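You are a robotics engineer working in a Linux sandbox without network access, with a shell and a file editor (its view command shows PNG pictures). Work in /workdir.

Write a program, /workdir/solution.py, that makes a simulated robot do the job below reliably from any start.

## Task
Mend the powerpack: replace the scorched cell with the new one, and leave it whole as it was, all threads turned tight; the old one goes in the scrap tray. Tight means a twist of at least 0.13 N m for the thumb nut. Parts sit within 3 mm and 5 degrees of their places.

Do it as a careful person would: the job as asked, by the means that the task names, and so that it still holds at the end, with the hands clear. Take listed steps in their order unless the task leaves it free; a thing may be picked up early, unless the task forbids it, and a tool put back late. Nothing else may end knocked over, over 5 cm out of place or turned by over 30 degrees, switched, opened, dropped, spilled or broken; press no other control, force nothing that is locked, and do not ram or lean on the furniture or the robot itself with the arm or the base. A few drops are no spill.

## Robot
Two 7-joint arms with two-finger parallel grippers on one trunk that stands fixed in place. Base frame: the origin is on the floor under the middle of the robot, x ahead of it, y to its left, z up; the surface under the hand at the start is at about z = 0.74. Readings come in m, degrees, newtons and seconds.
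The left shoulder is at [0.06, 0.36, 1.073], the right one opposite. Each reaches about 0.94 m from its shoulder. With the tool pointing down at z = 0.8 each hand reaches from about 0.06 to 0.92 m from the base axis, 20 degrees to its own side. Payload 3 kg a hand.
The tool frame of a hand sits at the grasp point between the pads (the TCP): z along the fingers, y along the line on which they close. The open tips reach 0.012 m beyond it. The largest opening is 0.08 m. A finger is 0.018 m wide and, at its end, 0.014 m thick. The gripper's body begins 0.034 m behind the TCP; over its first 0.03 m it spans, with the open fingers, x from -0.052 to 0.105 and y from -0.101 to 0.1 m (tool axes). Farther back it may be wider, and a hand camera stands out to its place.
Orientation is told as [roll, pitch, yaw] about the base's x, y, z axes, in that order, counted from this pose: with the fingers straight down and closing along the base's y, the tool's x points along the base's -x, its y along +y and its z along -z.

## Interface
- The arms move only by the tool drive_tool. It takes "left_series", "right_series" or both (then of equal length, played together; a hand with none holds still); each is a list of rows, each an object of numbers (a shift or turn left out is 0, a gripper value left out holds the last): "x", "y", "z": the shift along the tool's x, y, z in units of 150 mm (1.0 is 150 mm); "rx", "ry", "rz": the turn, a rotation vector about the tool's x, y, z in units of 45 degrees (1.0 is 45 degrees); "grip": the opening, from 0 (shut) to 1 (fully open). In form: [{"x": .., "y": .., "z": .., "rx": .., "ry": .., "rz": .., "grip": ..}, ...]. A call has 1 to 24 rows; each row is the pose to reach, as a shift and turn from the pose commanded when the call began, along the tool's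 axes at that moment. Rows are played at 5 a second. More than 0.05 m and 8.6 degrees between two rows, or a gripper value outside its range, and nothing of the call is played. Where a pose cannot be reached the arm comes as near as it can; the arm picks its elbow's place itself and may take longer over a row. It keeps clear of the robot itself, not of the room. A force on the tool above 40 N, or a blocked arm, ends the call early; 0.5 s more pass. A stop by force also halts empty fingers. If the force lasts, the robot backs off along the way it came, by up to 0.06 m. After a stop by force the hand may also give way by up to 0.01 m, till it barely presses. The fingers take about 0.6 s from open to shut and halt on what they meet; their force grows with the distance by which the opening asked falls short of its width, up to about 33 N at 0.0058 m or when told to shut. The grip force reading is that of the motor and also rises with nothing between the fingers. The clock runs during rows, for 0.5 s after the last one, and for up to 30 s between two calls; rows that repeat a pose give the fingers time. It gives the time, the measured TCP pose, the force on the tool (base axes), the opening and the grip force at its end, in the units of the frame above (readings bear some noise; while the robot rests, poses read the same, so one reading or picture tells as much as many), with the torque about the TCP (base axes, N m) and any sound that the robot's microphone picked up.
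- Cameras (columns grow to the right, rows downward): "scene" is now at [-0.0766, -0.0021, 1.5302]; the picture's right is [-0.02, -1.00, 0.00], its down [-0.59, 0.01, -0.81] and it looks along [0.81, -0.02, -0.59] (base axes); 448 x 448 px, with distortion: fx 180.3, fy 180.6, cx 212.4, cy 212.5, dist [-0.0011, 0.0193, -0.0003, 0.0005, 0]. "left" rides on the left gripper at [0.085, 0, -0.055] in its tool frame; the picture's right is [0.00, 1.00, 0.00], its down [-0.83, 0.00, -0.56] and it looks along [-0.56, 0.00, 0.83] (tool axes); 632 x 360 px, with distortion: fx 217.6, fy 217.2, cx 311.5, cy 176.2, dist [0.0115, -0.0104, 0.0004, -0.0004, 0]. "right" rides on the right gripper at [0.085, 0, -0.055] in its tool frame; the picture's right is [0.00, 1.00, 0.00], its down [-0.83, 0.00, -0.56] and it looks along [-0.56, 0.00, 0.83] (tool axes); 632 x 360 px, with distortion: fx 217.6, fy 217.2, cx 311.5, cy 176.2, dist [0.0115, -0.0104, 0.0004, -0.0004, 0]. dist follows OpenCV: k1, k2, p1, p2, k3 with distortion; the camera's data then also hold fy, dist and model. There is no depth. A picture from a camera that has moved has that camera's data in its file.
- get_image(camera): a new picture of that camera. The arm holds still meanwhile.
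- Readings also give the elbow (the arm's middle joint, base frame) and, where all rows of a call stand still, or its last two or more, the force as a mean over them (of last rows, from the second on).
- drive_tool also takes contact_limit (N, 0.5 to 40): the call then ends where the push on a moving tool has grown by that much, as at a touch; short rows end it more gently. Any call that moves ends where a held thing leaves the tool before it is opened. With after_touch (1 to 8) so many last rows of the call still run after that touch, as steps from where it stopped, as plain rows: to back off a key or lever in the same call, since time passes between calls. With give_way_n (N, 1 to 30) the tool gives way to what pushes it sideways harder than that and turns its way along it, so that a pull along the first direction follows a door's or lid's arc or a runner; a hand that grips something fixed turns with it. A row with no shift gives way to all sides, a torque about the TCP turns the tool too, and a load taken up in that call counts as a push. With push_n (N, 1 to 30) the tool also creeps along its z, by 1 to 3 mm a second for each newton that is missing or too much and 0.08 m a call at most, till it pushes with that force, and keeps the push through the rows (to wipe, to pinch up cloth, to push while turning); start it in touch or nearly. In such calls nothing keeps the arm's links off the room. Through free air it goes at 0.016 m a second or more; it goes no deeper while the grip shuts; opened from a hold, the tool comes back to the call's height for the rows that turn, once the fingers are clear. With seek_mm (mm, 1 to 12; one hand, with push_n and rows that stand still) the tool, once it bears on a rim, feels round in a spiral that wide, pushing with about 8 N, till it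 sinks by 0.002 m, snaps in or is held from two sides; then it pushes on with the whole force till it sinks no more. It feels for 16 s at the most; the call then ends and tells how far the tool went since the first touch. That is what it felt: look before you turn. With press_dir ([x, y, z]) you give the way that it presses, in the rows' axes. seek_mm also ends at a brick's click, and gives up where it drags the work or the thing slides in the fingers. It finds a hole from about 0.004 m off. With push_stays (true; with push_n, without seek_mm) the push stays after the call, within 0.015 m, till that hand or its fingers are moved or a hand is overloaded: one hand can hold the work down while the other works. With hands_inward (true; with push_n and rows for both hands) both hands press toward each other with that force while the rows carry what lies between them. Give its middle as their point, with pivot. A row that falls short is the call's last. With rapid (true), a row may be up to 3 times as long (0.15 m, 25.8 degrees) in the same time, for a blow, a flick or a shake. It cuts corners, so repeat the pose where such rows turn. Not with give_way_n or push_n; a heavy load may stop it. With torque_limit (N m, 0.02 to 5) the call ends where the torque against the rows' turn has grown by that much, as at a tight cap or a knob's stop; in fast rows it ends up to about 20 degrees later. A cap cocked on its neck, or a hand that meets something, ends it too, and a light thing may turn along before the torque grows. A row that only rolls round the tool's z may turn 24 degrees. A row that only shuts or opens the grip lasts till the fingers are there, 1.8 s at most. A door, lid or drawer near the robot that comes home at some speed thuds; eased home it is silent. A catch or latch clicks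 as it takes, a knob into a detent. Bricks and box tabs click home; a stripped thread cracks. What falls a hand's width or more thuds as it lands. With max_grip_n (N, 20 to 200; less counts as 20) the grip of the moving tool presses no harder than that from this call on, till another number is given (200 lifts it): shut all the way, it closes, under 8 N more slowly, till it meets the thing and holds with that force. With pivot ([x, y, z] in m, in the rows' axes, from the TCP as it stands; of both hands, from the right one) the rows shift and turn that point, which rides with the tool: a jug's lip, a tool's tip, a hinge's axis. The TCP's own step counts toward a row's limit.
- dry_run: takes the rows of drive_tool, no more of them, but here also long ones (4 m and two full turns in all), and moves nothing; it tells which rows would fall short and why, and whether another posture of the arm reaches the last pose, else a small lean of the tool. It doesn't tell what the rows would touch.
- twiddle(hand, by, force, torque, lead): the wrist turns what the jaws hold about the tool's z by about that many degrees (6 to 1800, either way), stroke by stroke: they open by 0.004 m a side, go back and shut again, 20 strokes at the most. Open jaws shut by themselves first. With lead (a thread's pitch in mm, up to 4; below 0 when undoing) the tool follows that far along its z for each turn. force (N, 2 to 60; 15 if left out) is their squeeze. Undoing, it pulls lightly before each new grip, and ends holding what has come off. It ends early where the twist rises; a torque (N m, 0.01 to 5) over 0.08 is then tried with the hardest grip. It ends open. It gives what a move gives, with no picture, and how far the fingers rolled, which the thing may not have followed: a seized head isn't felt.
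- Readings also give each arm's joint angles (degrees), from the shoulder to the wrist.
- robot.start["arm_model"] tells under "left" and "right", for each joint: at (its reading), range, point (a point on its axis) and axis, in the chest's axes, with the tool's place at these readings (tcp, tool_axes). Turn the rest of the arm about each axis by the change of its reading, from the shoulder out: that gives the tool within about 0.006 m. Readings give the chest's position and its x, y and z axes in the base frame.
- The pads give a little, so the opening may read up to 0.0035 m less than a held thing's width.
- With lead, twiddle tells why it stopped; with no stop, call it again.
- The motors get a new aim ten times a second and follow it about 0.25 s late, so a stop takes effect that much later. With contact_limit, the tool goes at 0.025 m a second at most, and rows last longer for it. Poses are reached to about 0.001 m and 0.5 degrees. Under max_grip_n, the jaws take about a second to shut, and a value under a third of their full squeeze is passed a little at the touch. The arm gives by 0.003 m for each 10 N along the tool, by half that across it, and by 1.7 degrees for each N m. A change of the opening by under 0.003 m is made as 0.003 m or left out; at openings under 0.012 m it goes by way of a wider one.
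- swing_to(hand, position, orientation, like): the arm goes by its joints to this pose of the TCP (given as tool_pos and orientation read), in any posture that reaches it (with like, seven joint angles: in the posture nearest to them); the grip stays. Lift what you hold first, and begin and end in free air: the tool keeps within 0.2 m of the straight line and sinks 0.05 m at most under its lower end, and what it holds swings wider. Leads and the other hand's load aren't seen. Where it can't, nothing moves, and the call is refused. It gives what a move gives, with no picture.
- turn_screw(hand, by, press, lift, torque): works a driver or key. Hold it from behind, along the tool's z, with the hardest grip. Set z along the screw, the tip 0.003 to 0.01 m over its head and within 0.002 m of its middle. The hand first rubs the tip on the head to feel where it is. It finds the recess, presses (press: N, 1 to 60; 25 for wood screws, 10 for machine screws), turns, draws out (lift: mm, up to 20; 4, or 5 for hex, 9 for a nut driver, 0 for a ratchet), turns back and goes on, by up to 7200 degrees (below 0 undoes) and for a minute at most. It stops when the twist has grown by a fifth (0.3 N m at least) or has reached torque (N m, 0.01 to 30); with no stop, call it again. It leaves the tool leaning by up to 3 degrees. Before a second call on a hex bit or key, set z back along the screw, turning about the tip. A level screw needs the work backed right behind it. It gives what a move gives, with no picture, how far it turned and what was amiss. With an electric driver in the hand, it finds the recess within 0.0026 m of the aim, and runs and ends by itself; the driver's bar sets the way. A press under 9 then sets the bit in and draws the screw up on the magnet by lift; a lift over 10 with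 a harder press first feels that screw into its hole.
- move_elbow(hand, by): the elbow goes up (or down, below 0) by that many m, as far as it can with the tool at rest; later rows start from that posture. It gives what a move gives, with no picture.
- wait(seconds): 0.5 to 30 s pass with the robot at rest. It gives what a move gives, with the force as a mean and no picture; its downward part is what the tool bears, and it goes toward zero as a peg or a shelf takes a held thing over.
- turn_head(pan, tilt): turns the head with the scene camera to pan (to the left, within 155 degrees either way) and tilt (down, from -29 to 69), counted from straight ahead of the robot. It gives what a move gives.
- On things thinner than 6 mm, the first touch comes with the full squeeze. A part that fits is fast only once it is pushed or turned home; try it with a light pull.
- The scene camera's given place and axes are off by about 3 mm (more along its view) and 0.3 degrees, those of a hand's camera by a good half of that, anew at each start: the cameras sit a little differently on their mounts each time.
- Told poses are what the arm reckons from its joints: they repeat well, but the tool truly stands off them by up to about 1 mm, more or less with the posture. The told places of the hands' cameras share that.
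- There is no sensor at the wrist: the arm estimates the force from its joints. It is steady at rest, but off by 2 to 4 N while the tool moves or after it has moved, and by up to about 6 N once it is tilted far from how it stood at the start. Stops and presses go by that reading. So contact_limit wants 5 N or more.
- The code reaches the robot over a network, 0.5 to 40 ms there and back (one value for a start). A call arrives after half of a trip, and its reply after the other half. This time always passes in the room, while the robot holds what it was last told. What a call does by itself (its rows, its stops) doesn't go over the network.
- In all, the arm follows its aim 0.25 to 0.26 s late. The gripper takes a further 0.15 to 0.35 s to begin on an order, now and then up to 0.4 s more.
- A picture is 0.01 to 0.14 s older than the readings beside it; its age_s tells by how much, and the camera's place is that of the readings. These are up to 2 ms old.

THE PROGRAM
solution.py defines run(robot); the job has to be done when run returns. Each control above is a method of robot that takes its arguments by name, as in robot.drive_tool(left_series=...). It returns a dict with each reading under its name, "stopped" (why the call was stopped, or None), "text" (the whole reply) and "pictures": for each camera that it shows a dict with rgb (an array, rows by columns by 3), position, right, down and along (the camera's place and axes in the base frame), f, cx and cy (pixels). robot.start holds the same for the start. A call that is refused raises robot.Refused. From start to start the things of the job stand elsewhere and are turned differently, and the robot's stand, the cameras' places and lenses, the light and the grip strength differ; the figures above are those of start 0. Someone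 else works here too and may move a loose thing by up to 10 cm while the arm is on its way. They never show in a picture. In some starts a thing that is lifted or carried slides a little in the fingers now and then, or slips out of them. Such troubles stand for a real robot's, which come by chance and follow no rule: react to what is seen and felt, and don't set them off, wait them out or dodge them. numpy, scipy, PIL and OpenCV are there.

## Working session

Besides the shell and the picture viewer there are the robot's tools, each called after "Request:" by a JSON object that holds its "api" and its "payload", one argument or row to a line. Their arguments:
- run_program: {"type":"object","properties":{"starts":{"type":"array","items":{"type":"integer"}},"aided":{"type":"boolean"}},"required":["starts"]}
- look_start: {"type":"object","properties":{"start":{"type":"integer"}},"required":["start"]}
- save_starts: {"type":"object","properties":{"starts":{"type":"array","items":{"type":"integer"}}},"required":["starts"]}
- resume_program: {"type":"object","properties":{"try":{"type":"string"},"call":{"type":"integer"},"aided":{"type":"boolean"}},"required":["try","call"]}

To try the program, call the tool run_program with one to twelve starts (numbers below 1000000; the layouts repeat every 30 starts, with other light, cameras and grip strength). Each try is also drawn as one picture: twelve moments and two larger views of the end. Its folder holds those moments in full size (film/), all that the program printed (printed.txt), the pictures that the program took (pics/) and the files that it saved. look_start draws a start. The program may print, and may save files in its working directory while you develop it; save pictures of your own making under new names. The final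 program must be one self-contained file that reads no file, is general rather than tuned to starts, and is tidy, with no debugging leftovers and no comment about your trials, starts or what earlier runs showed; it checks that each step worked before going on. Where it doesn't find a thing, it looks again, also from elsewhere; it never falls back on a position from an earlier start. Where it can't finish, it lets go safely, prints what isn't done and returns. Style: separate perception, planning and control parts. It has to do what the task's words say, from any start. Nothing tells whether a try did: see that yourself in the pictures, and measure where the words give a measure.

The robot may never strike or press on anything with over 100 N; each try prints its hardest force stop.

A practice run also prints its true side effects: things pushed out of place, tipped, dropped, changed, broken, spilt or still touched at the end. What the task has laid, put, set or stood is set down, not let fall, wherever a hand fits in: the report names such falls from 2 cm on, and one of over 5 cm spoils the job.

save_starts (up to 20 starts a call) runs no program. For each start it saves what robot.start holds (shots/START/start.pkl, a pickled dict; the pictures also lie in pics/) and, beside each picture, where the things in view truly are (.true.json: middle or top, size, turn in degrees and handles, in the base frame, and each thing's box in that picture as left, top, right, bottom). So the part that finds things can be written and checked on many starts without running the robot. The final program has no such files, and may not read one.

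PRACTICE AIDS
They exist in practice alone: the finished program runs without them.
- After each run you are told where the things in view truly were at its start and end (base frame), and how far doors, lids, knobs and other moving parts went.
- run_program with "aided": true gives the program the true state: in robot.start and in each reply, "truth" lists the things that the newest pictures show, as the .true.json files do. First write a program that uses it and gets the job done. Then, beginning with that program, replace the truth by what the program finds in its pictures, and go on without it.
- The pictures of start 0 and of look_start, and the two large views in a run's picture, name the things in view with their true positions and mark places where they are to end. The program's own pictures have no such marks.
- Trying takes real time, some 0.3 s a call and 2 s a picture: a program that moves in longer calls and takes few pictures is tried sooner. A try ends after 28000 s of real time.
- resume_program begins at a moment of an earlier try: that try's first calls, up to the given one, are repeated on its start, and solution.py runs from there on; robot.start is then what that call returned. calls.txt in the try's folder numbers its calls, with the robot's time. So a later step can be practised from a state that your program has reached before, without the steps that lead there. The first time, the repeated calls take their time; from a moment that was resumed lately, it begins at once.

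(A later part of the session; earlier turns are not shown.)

```bash
cd /workdir; cat src/50_job.py
```

```text
# ========================================================================= the job


class Unfinished(Exception):
    """The job cannot go on."""


class Job:
    TRIES = 8
    SNUG, TIGHT, UNDOING = 0.12, 0.19, 0.21
    ALL_THE_WAY, STROKE, SLACK = 3600, 20, 0.0006
    FEELING = np.concatenate([np.zeros((1, 3)), ring(0.0015, 0.0, count=6), ring(0.003, 0.0, count=8)])

    def __init__(self, robot):
        self.right, self.left = Hand(robot, "right"), Hand(robot, "left")
        self.hand = self.right
        self.pack, self.tray = Pack("powerpack"), Tray("scrap tray")
        self.lid, self.frame = Lid("lid"), Frame("frame")
        self.new, self.old = Cell("new cell"), ScorchedCell("scorched cell")
        self.nuts = {end: Nut("thumb nut") for end in ENDS}
        self.loose = [self.lid, self.frame, self.new, self.old, *self.nuts.values()]
        self.table = Table([self.pack, self.tray, *self.loose])
        self.home, self.lid_seat, self.frame_seat = None, at(z=LID_SEAT), at(z=FRAME_SEAT)
        self.surveyed = self.scrapped = self.swapped = self.checked = False
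        self.screwed, self.snug, self.tight = set(), set(), set()

    # ---- the steps in their order

    def to_do(self):
        """The steps that are left, as (what is to be done, how it is done), from what was last seen."""
        pack, nut = self.pack, dict(zip(ENDS, ("the first thumb nut", "the second thumb nut")))
        opening = not self.swapped or (pack.lid and not pack.frame)
        cocked = [end for end in self.screwed if pack.nuts[end] > 0.003]
        askew = apart(studs(pack.pose), studs(self.home)).max() if self.snug else 0.0
        fallen = [thing for thing in self.loose if thing.strayed and not thing.lost and thing.pose is not None]
        steps = [
            *[(f"put the {thing.name} on a free place", partial(self.clear_away, thing), self.in_the_way(thing))
              for thing in sorted(fallen, key=lambda thing: -thing.middle[2])],
            *[(f"find the {thing.name}", partial(self.find, thing), thing.lost) for thing in (self.tray, *self.loose)],
            *[(f"take {nut[end]} off", partial(self.remove_nut, end), end in (pack.nuts if opening else cocked)) for end in ENDS],
            ("take the lid off", self.remove_lid, opening and pack.lid),
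            ("take the frame off", self.remove_frame, opening and pack.frame),
            ("put the scorched cell in the tray", self.scrap_old, not self.scrapped),
            ("put the new cell in", self.insert_new, not self.swapped),
            ("put the frame back", self.replace_frame, opening or not pack.frame),
            ("put the lid back", self.replace_lid, opening or not pack.lid),
            *[(f"screw {nut[end]} on", partial(self.replace_nut, end), end not in self.screwed) for end in ENDS],
            *[(f"turn {nut[end]} down", partial(self.snug_nut, end), end not in self.snug) for end in ENDS],
            ("set the pack straight", self.straighten, askew > 0.003),
            *[(f"tighten {nut[end]}", partial(self.tighten_nut, end), end not in self.tight) for end in ENDS],
            ("see that the scorched cell is still in the tray", self.check_tray, not self.checked),
        ]
        return [(what, step) for what, step, needed in steps if needed]

    def work(self):
        """Looks, does the next step, and so on till none is left."""
        tries = Counter()
        while True:
            what = "see how the work stands"
            try:
                self.let_go()
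                self.take_stock()
                if not self.to_do():
                    return
                what, step = self.to_do()[0]
                if tries[what] < self.TRIES:
                    step()
            except Mishap as mishap:
                print(f"While trying to {what}: {mishap}.")
            tries[what] += 1
            if tries[what] > self.TRIES:
                raise Unfinished(f"too many tries to {what}")

    def leave(self):
        """Sets down what is still held and takes the hands clear of the work."""
        for _ in range(3):
            try:
                self.let_go()
                self.right.travel(RESTS["right"])
                return
            except (Mishap, Unfinished) as trouble:
                print(f"While clearing the hands: {trouble}.")

    def in_the_way(self, thing):
        scrapped = thing is self.old and self.tray.pose is not None and self.tray.contains(thing, thing.pose)
        return not scrapped and not self.table.lies_free(thing)

    def clear_away(self, thing):
        self.pick_up(thing, at())
        self.park()

    def remove_nut(self, end):
        """A nut that lies loose on its stud is first given its thread, or undoing it would drag the pack round."""
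        hand = self.hand
        self.screwed.discard(end)
        self.snug.clear()
        self.reach_nut(end)
        if self.pack.nuts[end] > 0.003:
            hand.twiddle(180, self.SNUG)
        if "come off" not in self.turn_nut(end, -self.ALL_THE_WAY, self.UNDOING):
            raise Mishap("the nut does not come off")
        hand.take(self.nuts[end], hand.pose - at(z=Nut.hold_at))
        self.hand.lift(0.012)
        self.park()

    def remove_lid(self):
        self.take_off(self.lid, self.lid_seat)
        self.park()

    def remove_frame(self):
        self.take_off(self.frame, self.frame_seat)
        self.park()

    def scrap_old(self):
        scorched = [socket for socket, scorched in self.pack.cells.items() if scorched]
        if len(scorched) == 1 and self.old.pose is None:
            self.take_off(self.old, at(SOCKET_X[scorched[0]], 0.0, SOCKET_FLOOR))
        elif self.old.pose is not None and not scorched:
            if self.old_in_tray():
                self.scrapped = True
                return
            self.pick(self.old)
        else:
            raise Mishap("the scorched cell cannot be told from the others")
        self.close_in(self.tray, lambda: at(*self.tray.pose[:2], 0.95, yaw=self.hand.aim[5]))
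        floor = self.tray.pose + at(z=TRAY_FLOOR)
        hand_poses = [hand_over(self.old, floor, yaw) for yaw in yaws_near(self.hand.side, self.hand.aim[5])]
        self.set_down(at(*floor[:3], yaw=self.table.freest(hand_poses, self.old.width + FINGER_ROOM, (self.tray,))[5]))
        self.scrapped = self.old_in_tray()

    def old_in_tray(self):
        self.close_in(self.old, lambda: at(*self.old.pose[:2], 0.91, yaw=self.hand.aim[5]))
        self.close_in(self.tray, lambda: at(*self.tray.pose[:2], 0.91, yaw=self.hand.aim[5]))
        return self.tray.contains(self.old, self.old.pose)

    def check_tray(self):
        self.scrapped = self.checked = self.old_in_tray()

    def insert_new(self):
        empty = [x for socket, x in enumerate(SOCKET_X) if socket not in self.pack.cells]
        if len(empty) != 1:
            raise Mishap("the empty socket cannot be told from the others")
        self.pick(self.new)
        self.seat(at(empty[0], 0.0, SOCKET_FLOOR), HOLDER_TOP + 0.006, 0.008)

    def replace_frame(self):
        """The frame may lie under the lid; if it clings to that again, the two go on together."""
        if self.frame.pose is not None:
            self.pick(self.frame, self.frame_seat)
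            self.seat(self.frame_seat, STUD_TOP, 0.003)
            return
        self.pick(self.lid, self.lid_seat)
        if self.frame.pose is None:
            self.seat_lid()

    def replace_lid(self):
        self.pick(self.lid, self.lid_seat)
        self.seat_lid()

    def seat_lid(self):
        self.seat(self.lid_seat, STUD_TOP + (0.0 if self.pack.frame else FRAME_HEIGHT), 0.003)
        self.pack.frame = frame_shows(self.look_from(compose(self.pack.pose, at(0.0, 0.12, 0.14, yaw=-90))), self.pack.pose)
        if not self.pack.frame:
            self.frame.strayed = True
            self.search(self.frame)

    def replace_nut(self, end):
        """The lid rocks on the cells, so the first nut stays just short of it till the second is on."""
        if end in self.pack.nuts:
            self.reach_nut(end)
        else:
            self.pick(self.nuts[end])
            self.seat(at(end * STUD_X, 0.0, NUT_SEAT + THREAD_LENGTH), STUD_TOP, 0.002)
            self.hand.move_level(TABLE + NUT_SEAT + THREAD_LENGTH + Nut.hold_at)
        if -end in self.screwed:
            self.run_down(end)
        else:
            rise = min(self.pack.nuts.get(end, THREAD_LENGTH), THREAD_LENGTH)
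            self.turn_nut(end, 360 * max(rise - self.SLACK, 0.0) / THREAD_PITCH, self.SNUG)
        self.screwed.add(end)

    def snug_nut(self, end):
        self.reach_nut(end)
        self.run_down(end)

    def run_down(self, end):
        if "torque" not in self.turn_nut(end, self.ALL_THE_WAY, self.SNUG):
            raise Mishap("the nut does not come down on the lid")
        self.snug.add(end)

    def tighten_nut(self, end):
        """The hand on the nut's side turns it in short strokes till it twice withstands the twist.
        The other hand leans out of its way and holds the pack, which would turn along."""
        turner, holder = (self.right, self.left)[::-end]
        grips = {turner: (compose(at_stud(self.pack.pose, end), at(z=NUT_SEAT + Nut.hold_at, yaw=self.STROKE / 2)), Nut.width + 0.01),
                 holder: (leaning(compose(at_stud(self.pack.pose, -end), at(-0.005, z=LID_SEAT + Lid.hold_at)), -25), Lid.width + FINGER_ROOM)}
        try:
            for hand in (self.right, self.left):
                hand.reach(*grips[hand])
            holder.pinch(Lid.width)
            start, stops = turner.aim.copy(), 0
            for _ in range(12):
                turner.move(start)
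                stops = stops + 1 if "torque" in turner.twiddle(self.STROKE, self.TIGHT) else 0
                if stops == 2:
                    self.tight.add(end)
                    return
            raise Mishap("the nut still turns")
        finally:
            for hand in (turner, holder):
                hand.set_opening(grips[hand][1])
            self.left.travel(RESTS["left"])

    def straighten(self):
        """Lifts the closed pack a little by its lid and sets it where it stood before the nuts were turned."""
        hand, grip = self.hand, at(z=LID_SEAT + Lid.hold_at)
        self.hand.reach(compose(self.pack.pose, grip), Lid.width + FINGER_ROOM)
        try:
            hand.pinch(Lid.width)
            self.hand.lift(0.005)
            hand.move(compose(self.home, grip) + at(z=0.005), step=0.005)
        finally:
            hand.lower(TABLE + grip[2] - 0.002)
            hand.set_opening(Lid.width + FINGER_ROOM)

    # ---- looking

    def take_stock(self):
        """Looks what is on the pack, and finds what has left it and is not known to be elsewhere."""
        if not self.surveyed:
            self.survey()
        self.inspect()
        pack = self.pack
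        self.screwed &= set(pack.nuts)
        self.snug &= self.screwed
        self.tight &= self.snug
        if not pack.lid and not pack.frame:
            self.swapped = len(pack.cells) == len(SOCKET_X) and not any(pack.cells.values())
        self.account_for(self.lid, pack.lid)
        self.account_for(self.frame, pack.frame or (self.frame.pose is None and (pack.lid or self.lid_is_raised())))
        self.account_for(self.old, any(pack.cells.values()) or (not self.swapped and (pack.lid or pack.frame)))
        self.account_for(self.new, self.swapped)
        self.account_for(self.tray, False)
        for end in ENDS:
            self.account_for(self.nuts[end], end in pack.nuts)

    def lid_is_raised(self):
        """Whether the lid lies as high as it does on the frame."""
        return not self.lid.lost and tilt(self.lid.pose) < 5 and abs(self.lid.pose[2] - TABLE - FRAME_HEIGHT) < 0.003

    def account_for(self, thing, stowed):
        """Looks for the thing unless it is stowed on the pack or under the lid, or its place is known."""
        if stowed:
            thing.pose, thing.lost = None, False
        elif thing.pose is None or thing.lost:
            untouched = thing is self.tray or (thing is self.new and thing.pose is None)
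            thing.strayed = thing.strayed or not untouched
            self.search(thing)

    def survey(self):
        self.left.travel(RESTS["left"])
        views = [self.look_from(viewpoint) for viewpoint in VIEWPOINTS[:4]]
        for thing in (self.pack, self.tray, self.new):
            sureness, pose = max((detect(view, thing, Table.POINTS, self.table.others(thing)) for view in views), key=lambda sight: sight[0])
            thing.pose = pose if sureness >= SURE else None
        if self.pack.pose is None:
            self.find(self.pack)
        self.pack.pose[5] = nearest_turn(self.pack.pose[5], 90, 180)
        self.inspect()
        self.calibrate()
        self.surveyed = True

    def calibrate(self):
        """Finds how the camera sits on the hand, from views of the pack from three sides."""
        views = [self.look_from(compose(self.pack.pose, pose)) for pose in (
            at(0.0, 0.02, 0.23, yaw=90), at(0.0, 0.045, 0.16, yaw=90), at(0.01, 0.0, 0.185), at(0.0, -0.045, 0.16, yaw=-90))]
        fit = Fit(views, self.pack.shape, self.pack.pose, mount_free=(0.002,) * 3 + (0.2,) * 3)
        if fit.support < 0.6:
            raise Mishap("the views of the pack do not agree")
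        self.pack.pose = self.home = fit.pose
        self.hand.mount += fit.mount_change
        if self.pack.lid:
            self.lid_seat = relative(fit.pose, lettered_way(views[-1], compose(fit.pose, at(z=LID_SEAT))))

    def inspect(self):
        """Looks where the pack is and what is on it. Turning a nut leaves that nut nearly in its place;
        if both have left theirs, someone has moved the pack, and it is at home where it now stands."""
        former = [pose for pose in (self.pack.pose, self.home) if pose is not None]
        view = self.close_in(self.pack, lambda: compose(self.pack.pose, at(0.0, -0.01, 0.18, yaw=-90)))
        vars(self.pack).update(vars(read_pack(view, self.pack)))
        if self.home is None or min(apart(studs(self.pack.pose), studs(pose)).min() for pose in former) > 0.015:
            self.home = self.pack.pose

    def look(self):
        hand, view = self.hand, self.hand.look()
        if hand.held:
            view = view.without(to_base(hand.pose, to_base(hand.hold, hand.held.hull)))
        self.table.note(view)
        return view

    def look_from(self, pose):
        self.hand.travel(pose, None if self.hand.held else FULL_OPENING)
        return self.look()

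    def look_beside(self, pose, toward):
        """Looks down past the held thing at this pose, from its side toward the given place."""
        hand = self.hand
        yaw = pose[5] if turns_to(hand.side, pose[5]) else pose[5] + 180
        aside = 0.13 if hand.held.period else 0.09
        sides = [compose(at(*pose[:2], TABLE, yaw=yaw), at(0.0, aside * side, 0.15 + hand.lowest(at()))) for side in ENDS]
        return self.look_from(min(sides, key=lambda side: (not reaches(hand.side, side), apart(side, toward))))

    def close_by(self, thing, yaw):
        """The hand's pose for a close look at the thing."""
        wanted = at(*thing.middle[:2], thing.middle[2] + (0.11 if thing.period else 0.08), yaw=yaw)
        return self.table.vantage(thing, self.hand.side, wanted)

    def sight(self, thing, view, near=None, ruled_out=()):
        """Takes the thing's pose from the view; tells whether that shows it."""
        sights = (detect(view, thing, self.table.places(thing, near, radius, ruled_out), self.table.others(thing))
                  for radius in (0.03, 0.16)[near is None:])
        pose = next((pose for sureness, pose in sights if sureness >= SURE), None)
        if pose is None:
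            return False
        if not thing.period and self.tray.pose is not None and self.tray.contains(thing, pose):
            eye = view.placed()[0]
            pose[:3] += (eye - pose[:3]) * TRAY_FLOOR / (eye[2] - pose[2])
        if thing.period and thing.pose is not None and not pose[3:5].any():
            pose[5] = nearest_turn(pose[5], thing.pose[5], thing.period)
        thing.pose, thing.lost = pose, False
        return True

    def search(self, thing):
        """Looks for the thing from one viewpoint after the other, the nearest to its last place first;
        tells whether it was found. What may be a fallen thing has to bear a close look."""
        former, viewpoints, ruled_out = thing.pose, VIEWPOINTS, []
        last = self.pack.pose if former is None else former
        if last is not None:
            close = [at(*last[:2], 0.96, yaw=yaw) for yaw in (90, 0, 180) if thing.strayed and reaches("right", last)]
            viewpoints = close + sorted(VIEWPOINTS, key=lambda pose: apart(to_base(pose, [0.03, 0.0, 0.0]), last))
        thing.lost = True
        for viewpoint in viewpoints:
            view = self.look_from(viewpoint)
            while len(ruled_out) < 8 and self.sight(thing, view, ruled_out=ruled_out):
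                seen = thing.middle
                if not thing.strayed or self.bears_close_look(thing):
                    return True
                ruled_out.append(seen)
                thing.pose, thing.lost = former, True
        return False

    def bears_close_look(self, thing):
        seen = thing.middle
        side = next((side for side in SHOULDERS if reaches(side, seen)), None)
        if side is None:
            return False
        self.use(side)
        there = any(self.sight(thing, self.look_from(self.close_by(thing, yaw)), seen) for yaw in (WRISTS[side], 0))
        self.use("right")
        return there

    def find(self, thing):
        if not self.search(thing):
            raise Unfinished(f"the {thing.name} is not to be seen")

    def close_in(self, thing, viewpoint):
        """Looks at the thing from the viewpoint for its pose, till it is seen where it was expected;
        from higher up if it does not show from there although it has not moved."""
        higher = 0.0
        for _ in range(5):
            expected, view = thing.but(), self.look_from(viewpoint() + at(z=higher))
            if self.sight(thing, view, expected.middle):
                if apart(thing.middle, expected.middle) < 0.012 and abs(tilt(thing.pose) - tilt(expected.pose)) < 45:
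                    return view
                continue
            thing.strayed = thing in self.loose
            if self.hand is self.left or not self.search(thing):
                break
            higher += 0.025 * (apart(thing.middle, expected.middle) < 0.012)
        thing.lost = True
        raise Mishap(f"the {thing.name} is not seen in one place")

    def check_hold(self):
        """Looks how the held thing sits in the fingers."""
        hand = self.hand
        hand.check_fingers()
        if tilt(hand.hold) < LEAN / 2:
            hand.hold = read_hold(hand.look(), hand.held, hand.hold)

    # ---- handling

    def take_off(self, thing, seat):
        """Lifts the thing from its seat on the pack."""
        pose = compose(self.pack.pose, seat)
        self.hand.reach(hand_over(thing, pose, self.pack.pose[5]), thing.width + FINGER_ROOM)
        self.hand.take(thing, pose)
        self.hand.lift(0.04)

    def pick(self, thing, seat=None):
        """Picks the thing up with the right hand straight over it. Where that cannot be done, it is
        first brought to a free place, and stood up, turned over or turned round."""
        for _ in range(8):
            self.pick_up(thing, seat)
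            hold = self.hand.hold
            central = abs(hold[0]) < 0.01
            wrong_way = thing.period and tilt(hold) < 90 and abs(nearest_turn(hold[5] - seat[5], 0, 360)) > 90
            if self.hand is self.right and central and tilt(hold) < LEAN / 2 and not wrong_way:
                return
            if thing.period and central and tilt(hold) > 180 - LEAN / 2:
                self.hand_across()
            self.park(turn=wrong_way)
            self.let_go()
        raise Mishap(f"the {thing.name} does not come to lie as it is needed")

    def use(self, side):
        """Works on with this hand; the other one goes out of its way."""
        if side != self.hand.side:
            self.hand.travel(RESTS[self.hand.side])
            self.hand = self.left if side == "left" else self.right

    def pick_up(self, thing, seat):
        """Picks the thing up with the hand that gets at it best.
        One that has fallen where it cannot be gripped is dragged out for the next try."""

        def grip(sides):
            side, pose = self.table.grip(thing, sides, seat)
            if side is None:
                self.drag_out(thing)
                raise Mishap(f"the {thing.name} lay where the fingers could not grip it")
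            return side, pose

        def viewpoint():
            pose = grip([hand.side])[1]
            return self.table.vantage(thing, hand.side, at(*thing.middle[:2], pose[2] + (0.09 if thing.period else 0.06), yaw=pose[5]))

        self.use(grip(SHOULDERS)[0])
        hand = self.hand
        view = self.close_in(thing, viewpoint)
        if thing is self.lid and tilt(thing.pose) < 45:
            thing.pose = lettered_way(view, thing.pose)
        pose, hand_pose = thing.pose, grip([hand.side])[1]
        try:
            self.hand.reach(hand_pose, opening_for(thing, relative(hand_pose, pose)))
            hand.take(thing, pose)
        except Mishap:
            if thing.strayed:
                self.drag_out(thing)
            raise
        self.hand.lift(0.012)
        if thing is self.lid and self.frame.pose is None and not self.pack.frame:
            self.look_for_frame(at(*pose[:2], TABLE, yaw=pose[5]))

    def look_for_frame(self, place):
        """Looks whether the frame has stayed at the place from which the lid was lifted."""
        sureness, pose = recognise(self.look_beside(place, self.pack.pose), self.frame, place)
        if sureness >= SURE:
            self.frame.pose = pose

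    def drag_out(self, thing):
        """Presses the shut fingers on the thing and draws it a little way toward the open table."""
        side, pose, shift = self.table.dragging(thing)
        thing.lost = True
        if side is None or thing.floor > TABLE + 0.02:
            return
        self.use(side)
        self.hand.travel(pose + at(z=0.02), 0.0)
        if self.hand.lower(TABLE + 0.018, 0.003):
            self.hand.drag(shift)
            thing.pose = thing.pose + shift
        self.hand.lift(0.02)

    def hand_across(self):
        """Passes the held thing to the other hand, which grips it from the far side and so has it turned over."""
        giver, thing = self.hand, self.hand.held
        taker = self.left if giver is self.right else self.right
        giver.travel(MEETING + at(yaw=WRISTS[giver.side]))
        pose = compose(giver.pose, giver.hold)
        hand_pose = at(*to_base(pose, [0.0, 0.0, thing.hold_at - 0.002]) - (0.0, 0.0, 0.035), pitch=MEETING[4], yaw=WRISTS[taker.side])
        taker.travel(compose(hand_pose, at(z=0.06)), thing.width + FINGER_ROOM)
        try:
            taker.move(hand_pose, step=0.01)
            giver.check_fingers()
            taker.take(thing, pose)
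            giver.release()
            self.hand = taker
        finally:
            idle = giver if self.hand is taker else taker
            idle.move(compose(idle.aim, at(z=0.06)), step=0.01)
            idle.travel(RESTS[idle.side])
        taker.travel(at(*MEETING[:2], MEETING[2] - 0.05, pitch=LEAN, yaw=WRISTS[taker.side]))

    def park(self, turn=False):
        """Sets the held thing down on a free place by the pack; with `turn`, a quarter turn further."""
        hand, thing = self.hand, self.hand.held
        hand.rise()
        view = self.look()
        for _ in range(12):
            place = self.table.parking(hand, self.pack.pose - at(x=0.14), turn)
            if place is None:
                break
            if self.table.still_free(view, thing, place):
                self.set_down(place)
                self.close_in(thing, partial(self.close_by, thing, hand.aim[5]))
                thing.strayed = tilt(thing.pose) > 5
                return
        raise Unfinished(f"there is no free place for the {thing.name}")

    def set_down(self, pose):
        hand, thing = self.hand, self.hand.held
        hand.travel(hand.placing(pose) + at(z=0.04))
        self.check_hold()
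        hand_pose = hand.placing(pose)
        hand.travel(hand_pose + at(z=0.02))
        over = (hand.lower(hand_pose[2] - 0.008) or hand_pose[2]) - hand_pose[2]
        if over > 0.014:
            raise Mishap(f"something is in the way of the {thing.name}")
        hand.release()
        on_frame = thing is self.lid and self.frame.pose is None and abs(over - FRAME_HEIGHT) < 0.003
        thing.pose = settled(thing, pose) + at(z=FRAME_HEIGHT * on_frame)
        self.hand.lift(0.03)

    def seat(self, place, entry, tolerance):
        """Puts the held thing into its place on the pack; it begins to go in at the height `entry`."""
        hand, thing, pack = self.hand, self.hand.held, self.pack
        sureness, pose = recognise(self.look_beside(pack.pose, hand.pose), pack, pack.pose, (4, 3, 2))
        if sureness < SURE or apart(pose, pack.pose) > 0.003:
            raise Mishap("the pack is no longer where it was")
        hand.travel(hand.placing(compose(pack.pose, place)) + at(z=CLEAR_HEIGHT - TABLE - place[2]))
        for offset in self.FEELING:
            self.check_hold()
            hand_pose = hand.placing(compose(pack.pose, place + at(*offset)))
            hand.settle(hand_pose + at(z=entry + 0.004 - place[2]))
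            touch = hand.lower(hand_pose[2] - 0.007)
            if touch is not None and touch < hand_pose[2] + tolerance:
                hand.release()
                return
            hand.move_level(hand_pose[2] + entry + 0.004 - place[2], 0.006)
        raise Mishap(f"the {thing.name} does not go into its place")

    def reach_nut(self, end):
        rise = self.pack.nuts[end] if self.pack.nuts[end] > 0.002 else 0.0
        seat = compose(self.pack.pose, at(end * STUD_X, 0.0, NUT_SEAT + min(rise, THREAD_LENGTH)))
        self.hand.reach(hand_over(Nut, seat, 90), Nut.width + 0.01)

    def turn_nut(self, end, angle, torque):
        """Turns the nut between the fingers by the angle at most; gives the reason if that stopped.
        After each round the nut is drawn back to where it was at first, since turning drags the pack."""
        hand, stopped = self.hand, ""
        anchor = to_base(self.home, [end * STUD_X, 0.0, 0.0])
        for _ in range(5):
            if stopped or abs(angle) < 45 or hand.pose[2] < TABLE + NUT_SEAT + Nut.hold_at - 0.003:
                break
            stopped = hand.twiddle(float(np.clip(angle, -1080, 1080)), torque)
            angle -= hand.rolled
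            if "come off" not in stopped and 0.0015 < apart(hand.pose, anchor) < 0.04:
                hand.pinch(Nut.width)
                hand.move(at(*anchor[:2], hand.aim[2], yaw=hand.aim[5]), step=0.002)
        return stopped

    def let_go(self):
        """Sets down what the hand still holds and leaves it open and clear."""
        hand = self.hand
        hand.check_fingers()
        if hand.held:
            self.park()
        elif hand.gap < 0.028:
            hand.set_opening(0.032)
        hand.rise()
        self.use("right")


def run(robot):
    job = Job(robot)
    try:
        job.work()
    except Unfinished as reason:
        print(f"Stopped: {reason}.")
    finally:
        job.leave()
    undone = [what for what, _ in job.to_do()]
    print("Not done: " + "; ".join(undone) + "." if undone else "The powerpack is mended.")
```

```bash
cd /workdir; cat runs/049_start21/trace.txt | head -150; cat src/00_head.py src/40_control.py; cat dev/hook.py dev/x_hold.py
```

```text
  46.4   #14 pack [513.4 106.5 740.0 | 0.0 0.0 89.8] lid {-1: 0.8, 1: -0.0} true [0.513, 0.105, 0.79] yaw -90.0 tilt 0
  65.7   mount [-1.4 -0.1 1.4 | -0.1 -0.1 0.1] seat [0.0 0.0 75.0 | 0.0 -0.0 0.0]
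  68.7   #30 pack [513.4 105.0 740.0 | 0.0 0.0 90.0] lid {-1: 0.6, 1: -0.1} true [0.513, 0.105, 0.79] yaw -90.0 tilt 0
  68.7 NUTS [([0.513, 0.105, 0.822], -90.0), ([0.513, 0.168, 0.836], -90.0), ([0.513, 0.042, 0.836], -90.0)]
  68.7 #30 tighten_nut -1
  96.7   #44 twiddle 20 0.19 -> 20.0 [0.5137, 0.0422, 0.8438] [0.3, 0.1, 80.2] None
 103.2   #46 twiddle 20 0.19 -> 20.0 [0.5145, 0.0424, 0.8439] [0.0, -0.1, 80.1] None
 110.5   #48 twiddle 20 0.19 -> 20.0 [0.5144, 0.0426, 0.8442] [0.1, -0.2, 79.7] None
 124.8   #50 twiddle 20 0.19 -> 2.0 [0.5139, 0.0424, 0.8437] [0.2, 0.3, 81.7] the twist at the wrist rose to the torque asked for
 138.5   #52 twiddle 20 0.19 -> 11.0 [0.5137, 0.0426, 0.8439] [0.1, -0.1, 88.5] the twist at the wrist rose to the torque asked for
 151.0   #60 pack [513.7 105.1 740.0 | 0.0 0.0 90.1] lid {-1: 0.2, 1: 0.2} true [0.513, 0.105, 0.79] yaw -90.0 tilt 0
 151.0 NUTS [([0.514, 0.105, 0.822], -90.0), ([0.513, 0.168, 0.836], -90.0), ([0.514, 0.042, 0.836], -166.0)]
 151.0 #60 tighten_nut 1
 184.9   #74 twiddle 20 0.19 -> 2.0 [0.5133, 0.1676, 0.8443] [0.0, -0.1, -94.9] the twist at the wrist rose to the torque asked for
 192.1   #76 twiddle 20 0.19 -> 20.0 [0.5134, 0.1676, 0.8442] [0.0, -0.1, -99.7] None
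 206.6   #78 twiddle 20 0.19 -> 11.0 [0.5134, 0.167, 0.8441] [0.0, 0.0, -94.3] the twist at the wrist rose to the torque asked for
 220.2   #80 twiddle 20 0.19 -> 11.0 [0.5134, 0.1674, 0.844] [0.0, -0.1, -90.3] the twist at the wrist rose to the torque asked for
 233.2   #88 pack [513.4 105.1 740.0 | 0.0 0.0 90.2] lid {-1: 0.5, 1: 0.3} true [0.514, 0.105, 0.79] yaw -90.0 tilt 0
 233.2 NUTS [([0.514, 0.105, 0.822], -90.0), ([0.513, 0.168, 0.836], -106.0), ([0.514, 0.042, 0.836], -166.0)]
 233.2 #88 tighten_nut -1
 266.4   #100 twiddle 20 0.19 -> 2.0 [0.5139, 0.0415, 0.8443] [0.1, 0.0, 86.7] the twist at the wrist rose to the torque asked for
 280.5   #102 twiddle 20 0.19 -> 2.0 [0.5139, 0.0416, 0.844] [0.1, -0.1, 85.5] the twist at the wrist rose to the torque asked for
 292.9   #110 pack [513.7 104.9 740.0 | 0.0 0.0 90.0] lid {-1: 0.6, 1: -0.2} true [0.514, 0.105, 0.79] yaw -90.0 tilt 0
 292.9 NUTS [([0.514, 0.105, 0.822], -90.0), ([0.513, 0.168, 0.836], -106.0), ([0.514, 0.042, 0.836], -169.0)]
"""Replace the scorched cell of the powerpack and close the pack again.

Parts of this file:
  geometry    poses, and the sizes, shapes and colours of the things
  perception  finds the things in the pictures of the hand cameras
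  planning    chooses free places and ways to hold the hand
  control     moves the arms and works the fingers
  the job     the steps in their order, each with its check
"""

import copy
from collections import Counter
from functools import partial
from itertools import product

import cv2
import numpy as np
from scipy import ndimage
from scipy.spatial.transform import Rotation

# ========================================================================= control


class Mishap(Exception):
    """A step went wrong in a way that another try may mend."""


class Hand:
    """One arm. `pose` is where it reads to be and `aim` where it is reckoned to be commanded.
    `held` is the thing in its fingers and `hold` that thing's pose in the frame of the hand."""

    TO_TOOL = np.array([-1.0, 1.0, -1.0])
    ROWS, SHIFT_UNIT, TURN_UNIT = 22, 0.15, 45.0
    TOUCH, PRESS = 6.0, 6.0

    def __init__(self, robot, side):
        self.robot, self.side = robot, side
        self.mount, self.held, self.hold = np.zeros(6), None, None
        self._read(robot.start)
        self.aim = self.pose.copy()

    def _read(self, reply):
        self.pose = at(*reply[self.side + "_tool_pos"], *reply[self.side + "_orientation"])
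        self.gap, self.rolled = reply[self.side + "_finger_gap"], reply.get("fingers rolled", 0.0)
        way = self.pose[:2] - SHOULDERS[self.side]
        wound = np.degrees(np.arctan2(way[1], way[0])) - np.sign(WRISTS[self.side]) * reply[self.side + "_joint angles"][6]
        self.pose[5] = nearest_turn(self.pose[5], wound, 360)

    def _call(self, control, end=None, **arguments):
        """Runs a control of the robot that should lead to the pose `end`; gives the reason if it stopped."""
        try:
            reply = control(**arguments)
        except self.robot.Refused as refusal:
            raise Mishap(f"the robot refused a move ({refusal})") from refusal
        self._read(reply)
        self.aim = self.pose.copy() if reply["stopped"] or end is None else end.copy()
        return reply["stopped"]

    def _drive(self, poses, opening=None, **options):
        grip = {} if opening is None else {"grip": float(min(opening / FULL_OPENING, 1.0))}
        rows = {self.side + "_series": [dict(self._row(pose), **grip) for pose in poses]}
        return self._call(self.robot.drive_tool, poses[-1], **rows, **options)

    def _row(self, pose):
        shift = to_own(self.aim, pose[:3]) * self.TO_TOOL / self.SHIFT_UNIT
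        turn = Rotation.from_matrix(turned(*self.aim[3:]).T @ turned(*pose[3:])).as_rotvec(degrees=True)
        return dict(zip(("x", "y", "z", "rx", "ry", "rz"), map(float, (*shift, *(turn * self.TO_TOOL / self.TURN_UNIT)))))

    def _line(self, end, step, opening=None, **options):
        way = end - self.aim
        count = int(np.ceil(max(np.linalg.norm(way[:3]) / step, np.linalg.norm(way[3:]) / 7.5, 1e-6)))
        poses = [self.aim + way * k / count for k in range(1, count + 1)] + [end]
        for first in range(0, len(poses), self.ROWS):
            stopped = self._drive(poses[first:first + self.ROWS], opening, **options)
            if stopped:
                self.check_fingers()
                return stopped
        return None

    def move(self, pose, opening=None, step=None):
        """Goes straight through free air."""
        stopped = self._line(pose, step or (0.025 if self.held else 0.04), opening)
        if stopped or np.linalg.norm(self.pose[:3] - pose[:3]) > 0.006:
            self.aim = self.pose.copy()
            raise Mishap(f"the {self.side} hand did not get to its place ({stopped or 'out of reach'})")
        self.aim += 0.3 * (self.pose - self.aim)

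    def move_level(self, height, step=None):
        """Goes straight up or down to this height."""
        self.move(at(*self.aim[:2], height, *self.aim[3:]), step=step)

    def lowest(self, pose):
        """How far the hand and what it holds reach below the TCP."""
        points = hand_points(self.gap)
        if self.held:
            points = np.concatenate([points, to_base(self.hold, self.held.hull)])
        return pose[2] - to_base(pose, points)[:, 2].min()

    def rise(self, height=0.0):
        height = max(height, CLEAR_HEIGHT + self.lowest(self.aim))
        if self.aim[2] < height - 0.002:
            self.move_level(height)

    def travel(self, pose, opening=None):
        """Goes up, across and down, and feels its way where things may stand; a short way it goes straight."""
        pose = at(*pose[:5], nearest_turn(pose[5], WRISTS[self.side], 360))
        if apart(pose, self.aim) <= 0.012 and np.abs(pose[3:] - self.aim[3:]).max() <= 8:
            self.move(pose, opening)
            return
        height = max(pose[2], CLEAR_HEIGHT + self.lowest(pose))
        self.rise(height)
        self.move(at(*pose[:2], max(height, self.aim[2]), *pose[3:]), opening)
        if self.aim[2] > height + 0.001:
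            self.move_level(height)
        if height > pose[2] + 0.001 and self.lower(pose[2], 0.005):
            raise Mishap(f"the {self.side} hand met something on the way down")

    def settle(self, pose):
        """Goes to the pose and makes up for what the arm falls short by."""
        for _ in range(3):
            self.travel(pose)
            if np.linalg.norm(self.pose[:3] - pose[:3]) < 0.0004:
                break
            self.aim[:3] = self.pose[:3]

    def reach(self, pose, opening):
        """Brings the open fingers down to this pose."""
        self.travel(pose + at(z=0.035), opening)
        self.settle(pose + at(z=0.02))
        if (self.lower(pose[2], 0.004) or 0.0) > pose[2] + 0.005:
            raise Mishap("the fingers met something on the way down")

    def lift(self, height):
        self.move_level(self.aim[2] + height, 0.006)

    def lower(self, height, step=0.002):
        """Goes straight down to the height or till it touches; gives the height of a touch, else None."""
        for _ in range(4):
            before = self.pose[2]
            if not self._line(at(*self.aim[:2], height, *self.aim[3:]), step, contact_limit=self.TOUCH):
                return None
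            if before - self.pose[2] < 0.0015:
                break
        return self.pose[2]

    def drag(self, shift):
        """Goes level by the shift while the fingertips press down on what they touch."""
        down = to_own(self.aim, self.aim[:3] - (0.0, 0.0, 1.0)) * self.TO_TOOL
        self._line(self.aim + shift, 0.005, push_n=self.PRESS, press_dir=down.tolist())
        self.aim = self.pose.copy()

    def set_opening(self, opening):
        self._drive([self.aim], opening)

    def holds(self):
        return abs(self.gap - span(self.held, at(*self.hold[:5], nearest_turn(0.0, self.hold[5], 90)))) < 0.0045

    def check_fingers(self):
        """Gives up the held thing as lost if the fingers have shut past it."""
        if self.held and not self.holds():
            thing = self.held
            thing.pose = at(*self.pose[:2], TABLE, yaw=self.pose[5] + self.hold[5])
            thing.lost = thing.strayed = True
            self.release()
            raise Mishap(f"the {thing.name} has left the fingers")

    def pinch(self, width):
        """Shuts the fingers on a part of the pack that is this wide."""
        self.set_opening(0.0)
        if abs(self.gap - width) > 0.003:
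            raise Mishap("the fingers did not get hold of the pack")

    def take(self, thing, pose):
        """Shuts the fingers on the thing, which is at this pose and lines up with them."""
        self.set_opening(0.0)
        has_heading = thing.period or 45 < tilt(pose) < 135
        pose = at(*pose[:3], nearest_turn(0.0, pose[3], 180), pose[4], nearest_turn(self.pose[5], pose[5], 90) if has_heading else self.pose[5])
        self.held, self.hold = thing, relative(at(*self.pose[:3], 0.0, *self.pose[4:]), pose)
        self.hold[1] -= to_base(self.hold, thing.hull)[:, 1].mean()
        if not self.holds():
            self.release()
            raise Mishap(f"the fingers did not get the {thing.name}")
        thing.pose = None

    def release(self):
        self.set_opening(opening_for(self.held, self.hold))
        self.held = self.hold = None

    def placing(self, pose):
        """The hand's pose that puts the held thing at this pose."""
        return compose(pose, relative(self.hold, at()))

    def twiddle(self, angle, torque):
        """Turns the nut between the fingers by the angle at most (below 0: undoes it); gives why it stopped."""
        lead = float(np.sign(angle)) * THREAD_PITCH * 1000
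        return self._call(self.robot.twiddle, hand=self.side, by=angle, force=30, torque=torque, lead=lead) or ""

    def look(self):
        picture = self.robot.get_image(camera=self.side)["pictures"][self.side]
        return View(picture, self.pose, self.mount, self.gap)




# ---- development hooks
import traceback as _tb, json as _json, sys as _sys, time as _time, builtins as _bi
_LOG=[]; _T=[0.0]; _OUT=open('trace.txt','w')
def say(*a):
    _bi.print('%6.1f'%_T[0],*a,file=_OUT,flush=True)
def print(*a): say('PRINT',*a); _bi.print(*a)
np.set_printoptions(suppress=True,linewidth=200,precision=2)
def _f(p): return 'None' if p is None else '[%.1f %.1f %.1f | %.1f %.1f %.1f]'%(p[0]*1e3,p[1]*1e3,p[2]*1e3,*p[3:])
class _Spy:
    def __init__(s,r): s.r=r; s.start=r.start; s.Refused=r.Refused; s.n=0; s.truth=None
    def __getattr__(s,name):
        def call(**k):
            s.n+=1
            rep=getattr(s.r,name)(**k)
            if 't' in rep: _T[0]=rep['t']
            if 'right_joint angles' in rep: s.joints={k:rep[k+'_joint angles'] for k in ('left','right')}
            st=rep.get('stopped')
            if st and 'as much as was asked' not in st and name!='twiddle': say('  #%d STOP'%s.n,name,st[:150],rep.get('right_tool_pos'),rep.get('right_force'),rep.get('right_finger_gap'))
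            if name=='twiddle': say('  #%d twiddle'%s.n,k['by'],k.get('torque'),'->',rep.get('fingers rolled'),rep[k['hand']+'_tool_pos'],rep[k['hand']+'_orientation'],st)
            extra=[l for l in rep.get('text','').split('\n') if any(w in l for w in ('sound','heard','thud','click','crack','short'))]
            if extra: say('  #%d'%s.n,extra)
            if name=='get_image':
                t=rep.get('truth'); s.truth=(t['things'] if isinstance(t,dict) else t) or []
            return rep
        return call
_look=Hand.look
def _look2(self):
    v=_look(self); r=self.robot
    _LOG.append(dict(n=r.n,joints=r.joints[self.side],side=self.side,pose=self.pose.tolist(),mount=self.mount.tolist(),gap=self.gap,truth=r.truth,t=_T[0],held=self.held and self.held.name,hold=None if self.hold is None else self.hold.tolist(),by=[f.name for f in _tb.extract_stack()[::-1][1:8] if f.name!='g']))
    _json.dump(_LOG,open('log.json','w')); _look2.spy=r
    return v
Hand.look=_look2
_NAMES={'powerpack':'powerpack base','lid':'contact lid','frame':'cell frame'}
def _true(name,pose):
    c=[x for x in (_look2.spy.truth or []) if x['name']==_NAMES.get(name,name) and 'centre' in x]
    if not c or pose is None: return ''
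    x=min(c,key=lambda x:np.hypot(x['centre'][0]-pose[0],x['centre'][1]-pose[1])); return 'true %s yaw %s tilt %s'%(x['centre'],x['yaw'],x.get('tilt'))
def _wrap(cls,name,after=None):
    f=getattr(cls,name)
    def g(self,*a,**k):
        if after is None: say('#%d'%self.hand.robot.n,name,*[getattr(x,'name',None) or (_f(x) if isinstance(x,np.ndarray) else x if not callable(x) else '') for x in a])
        r=f(self,*a,**k)
        if after: after(self,r,*a)
        return r
    setattr(cls,name,g)
for _n in ('remove_nut','remove_lid','remove_frame','scrap_old','insert_new','replace_frame','replace_lid','replace_nut','tighten_nut','snug_nut','check_tray','search','pick_up','set_down','seat','straighten','drag_out','hand_across','clear_away'):
    if hasattr(Job,_n): _wrap(Job,_n)
_wrap(Job,'inspect',lambda s,r:say('  #%d pack'%s.hand.robot.n,_f(s.pack.pose),'lid' if s.pack.lid else 'frame' if s.pack.frame else ''.join('x' if s.pack.cells.get(k) else 'o' if k in s.pack.cells else '-' for k in range(4)),{k:round(float(v)*1e3,1) for k,v in s.pack.nuts.items()},_true('powerpack',s.pack.pose)))
_wrap(Job,'sight',lambda s,r,t,*a:(t is not s.pack or not r) and say('  #%d sight'%s.hand.robot.n,t.name,r,_f(t.pose),_true(t.name,t.pose)))
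_wrap(Job,'calibrate',lambda s,r:say('  mount',_f(s.hand.mount),'seat',_f(s.lid_seat)))
_wrap(Job,'seat_lid',lambda s,r:say('  frame shows',s.pack.frame))
_wrap(Table,'still_free',lambda s,r,v,t,p:r or say('  not free',_f(p)))
_wrap(Hand,'lower',lambda s,r,h,*a:r and say('  #%d touch %.1f over %.1f'%(s.robot.n,(r-h)*1e3,h*1e3),_f(s.pose)))
_wrap(Hand,'take',lambda s,r,*a:say('  #%d take'%s.robot.n,s.side[0],s.gap,_f(s.hold),'hand %.0f %.0f'%(s.pose[4],s.pose[5])))
_rh=read_hold
def read_hold(view,thing,hold):
    h=_rh(view,thing,hold); w=compose(view.frame,h); c=to_base(w,[0,0,{'lid':0.0075,'frame':0.0045,'thumb nut':0.0065}.get(thing.name,0.033)])
    say('  #%d hold'%_look2.spy.n,'same' if h is hold else 'SLID',_f(h),'centre',(c*1e3).round(1),_true(thing.name,w)); return h
_run=run
def run(robot):
    try: _run(_Spy(robot))
    finally: say('end')

def run(robot):
    spy=_Spy(robot); job=Job(spy)
    job.take_stock()
    def nuts(): say('NUTS',[(x['centre'],x['yaw']) for x in spy.truth if x['name'] in('thumb nut','contact lid')])
    nuts()
    for end in (-1,1,-1):
        try: job.tighten_nut(end)
        except Mishap as m: print(m)
        job.let_go(); job.take_stock(); nuts()
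    job.leave()
```

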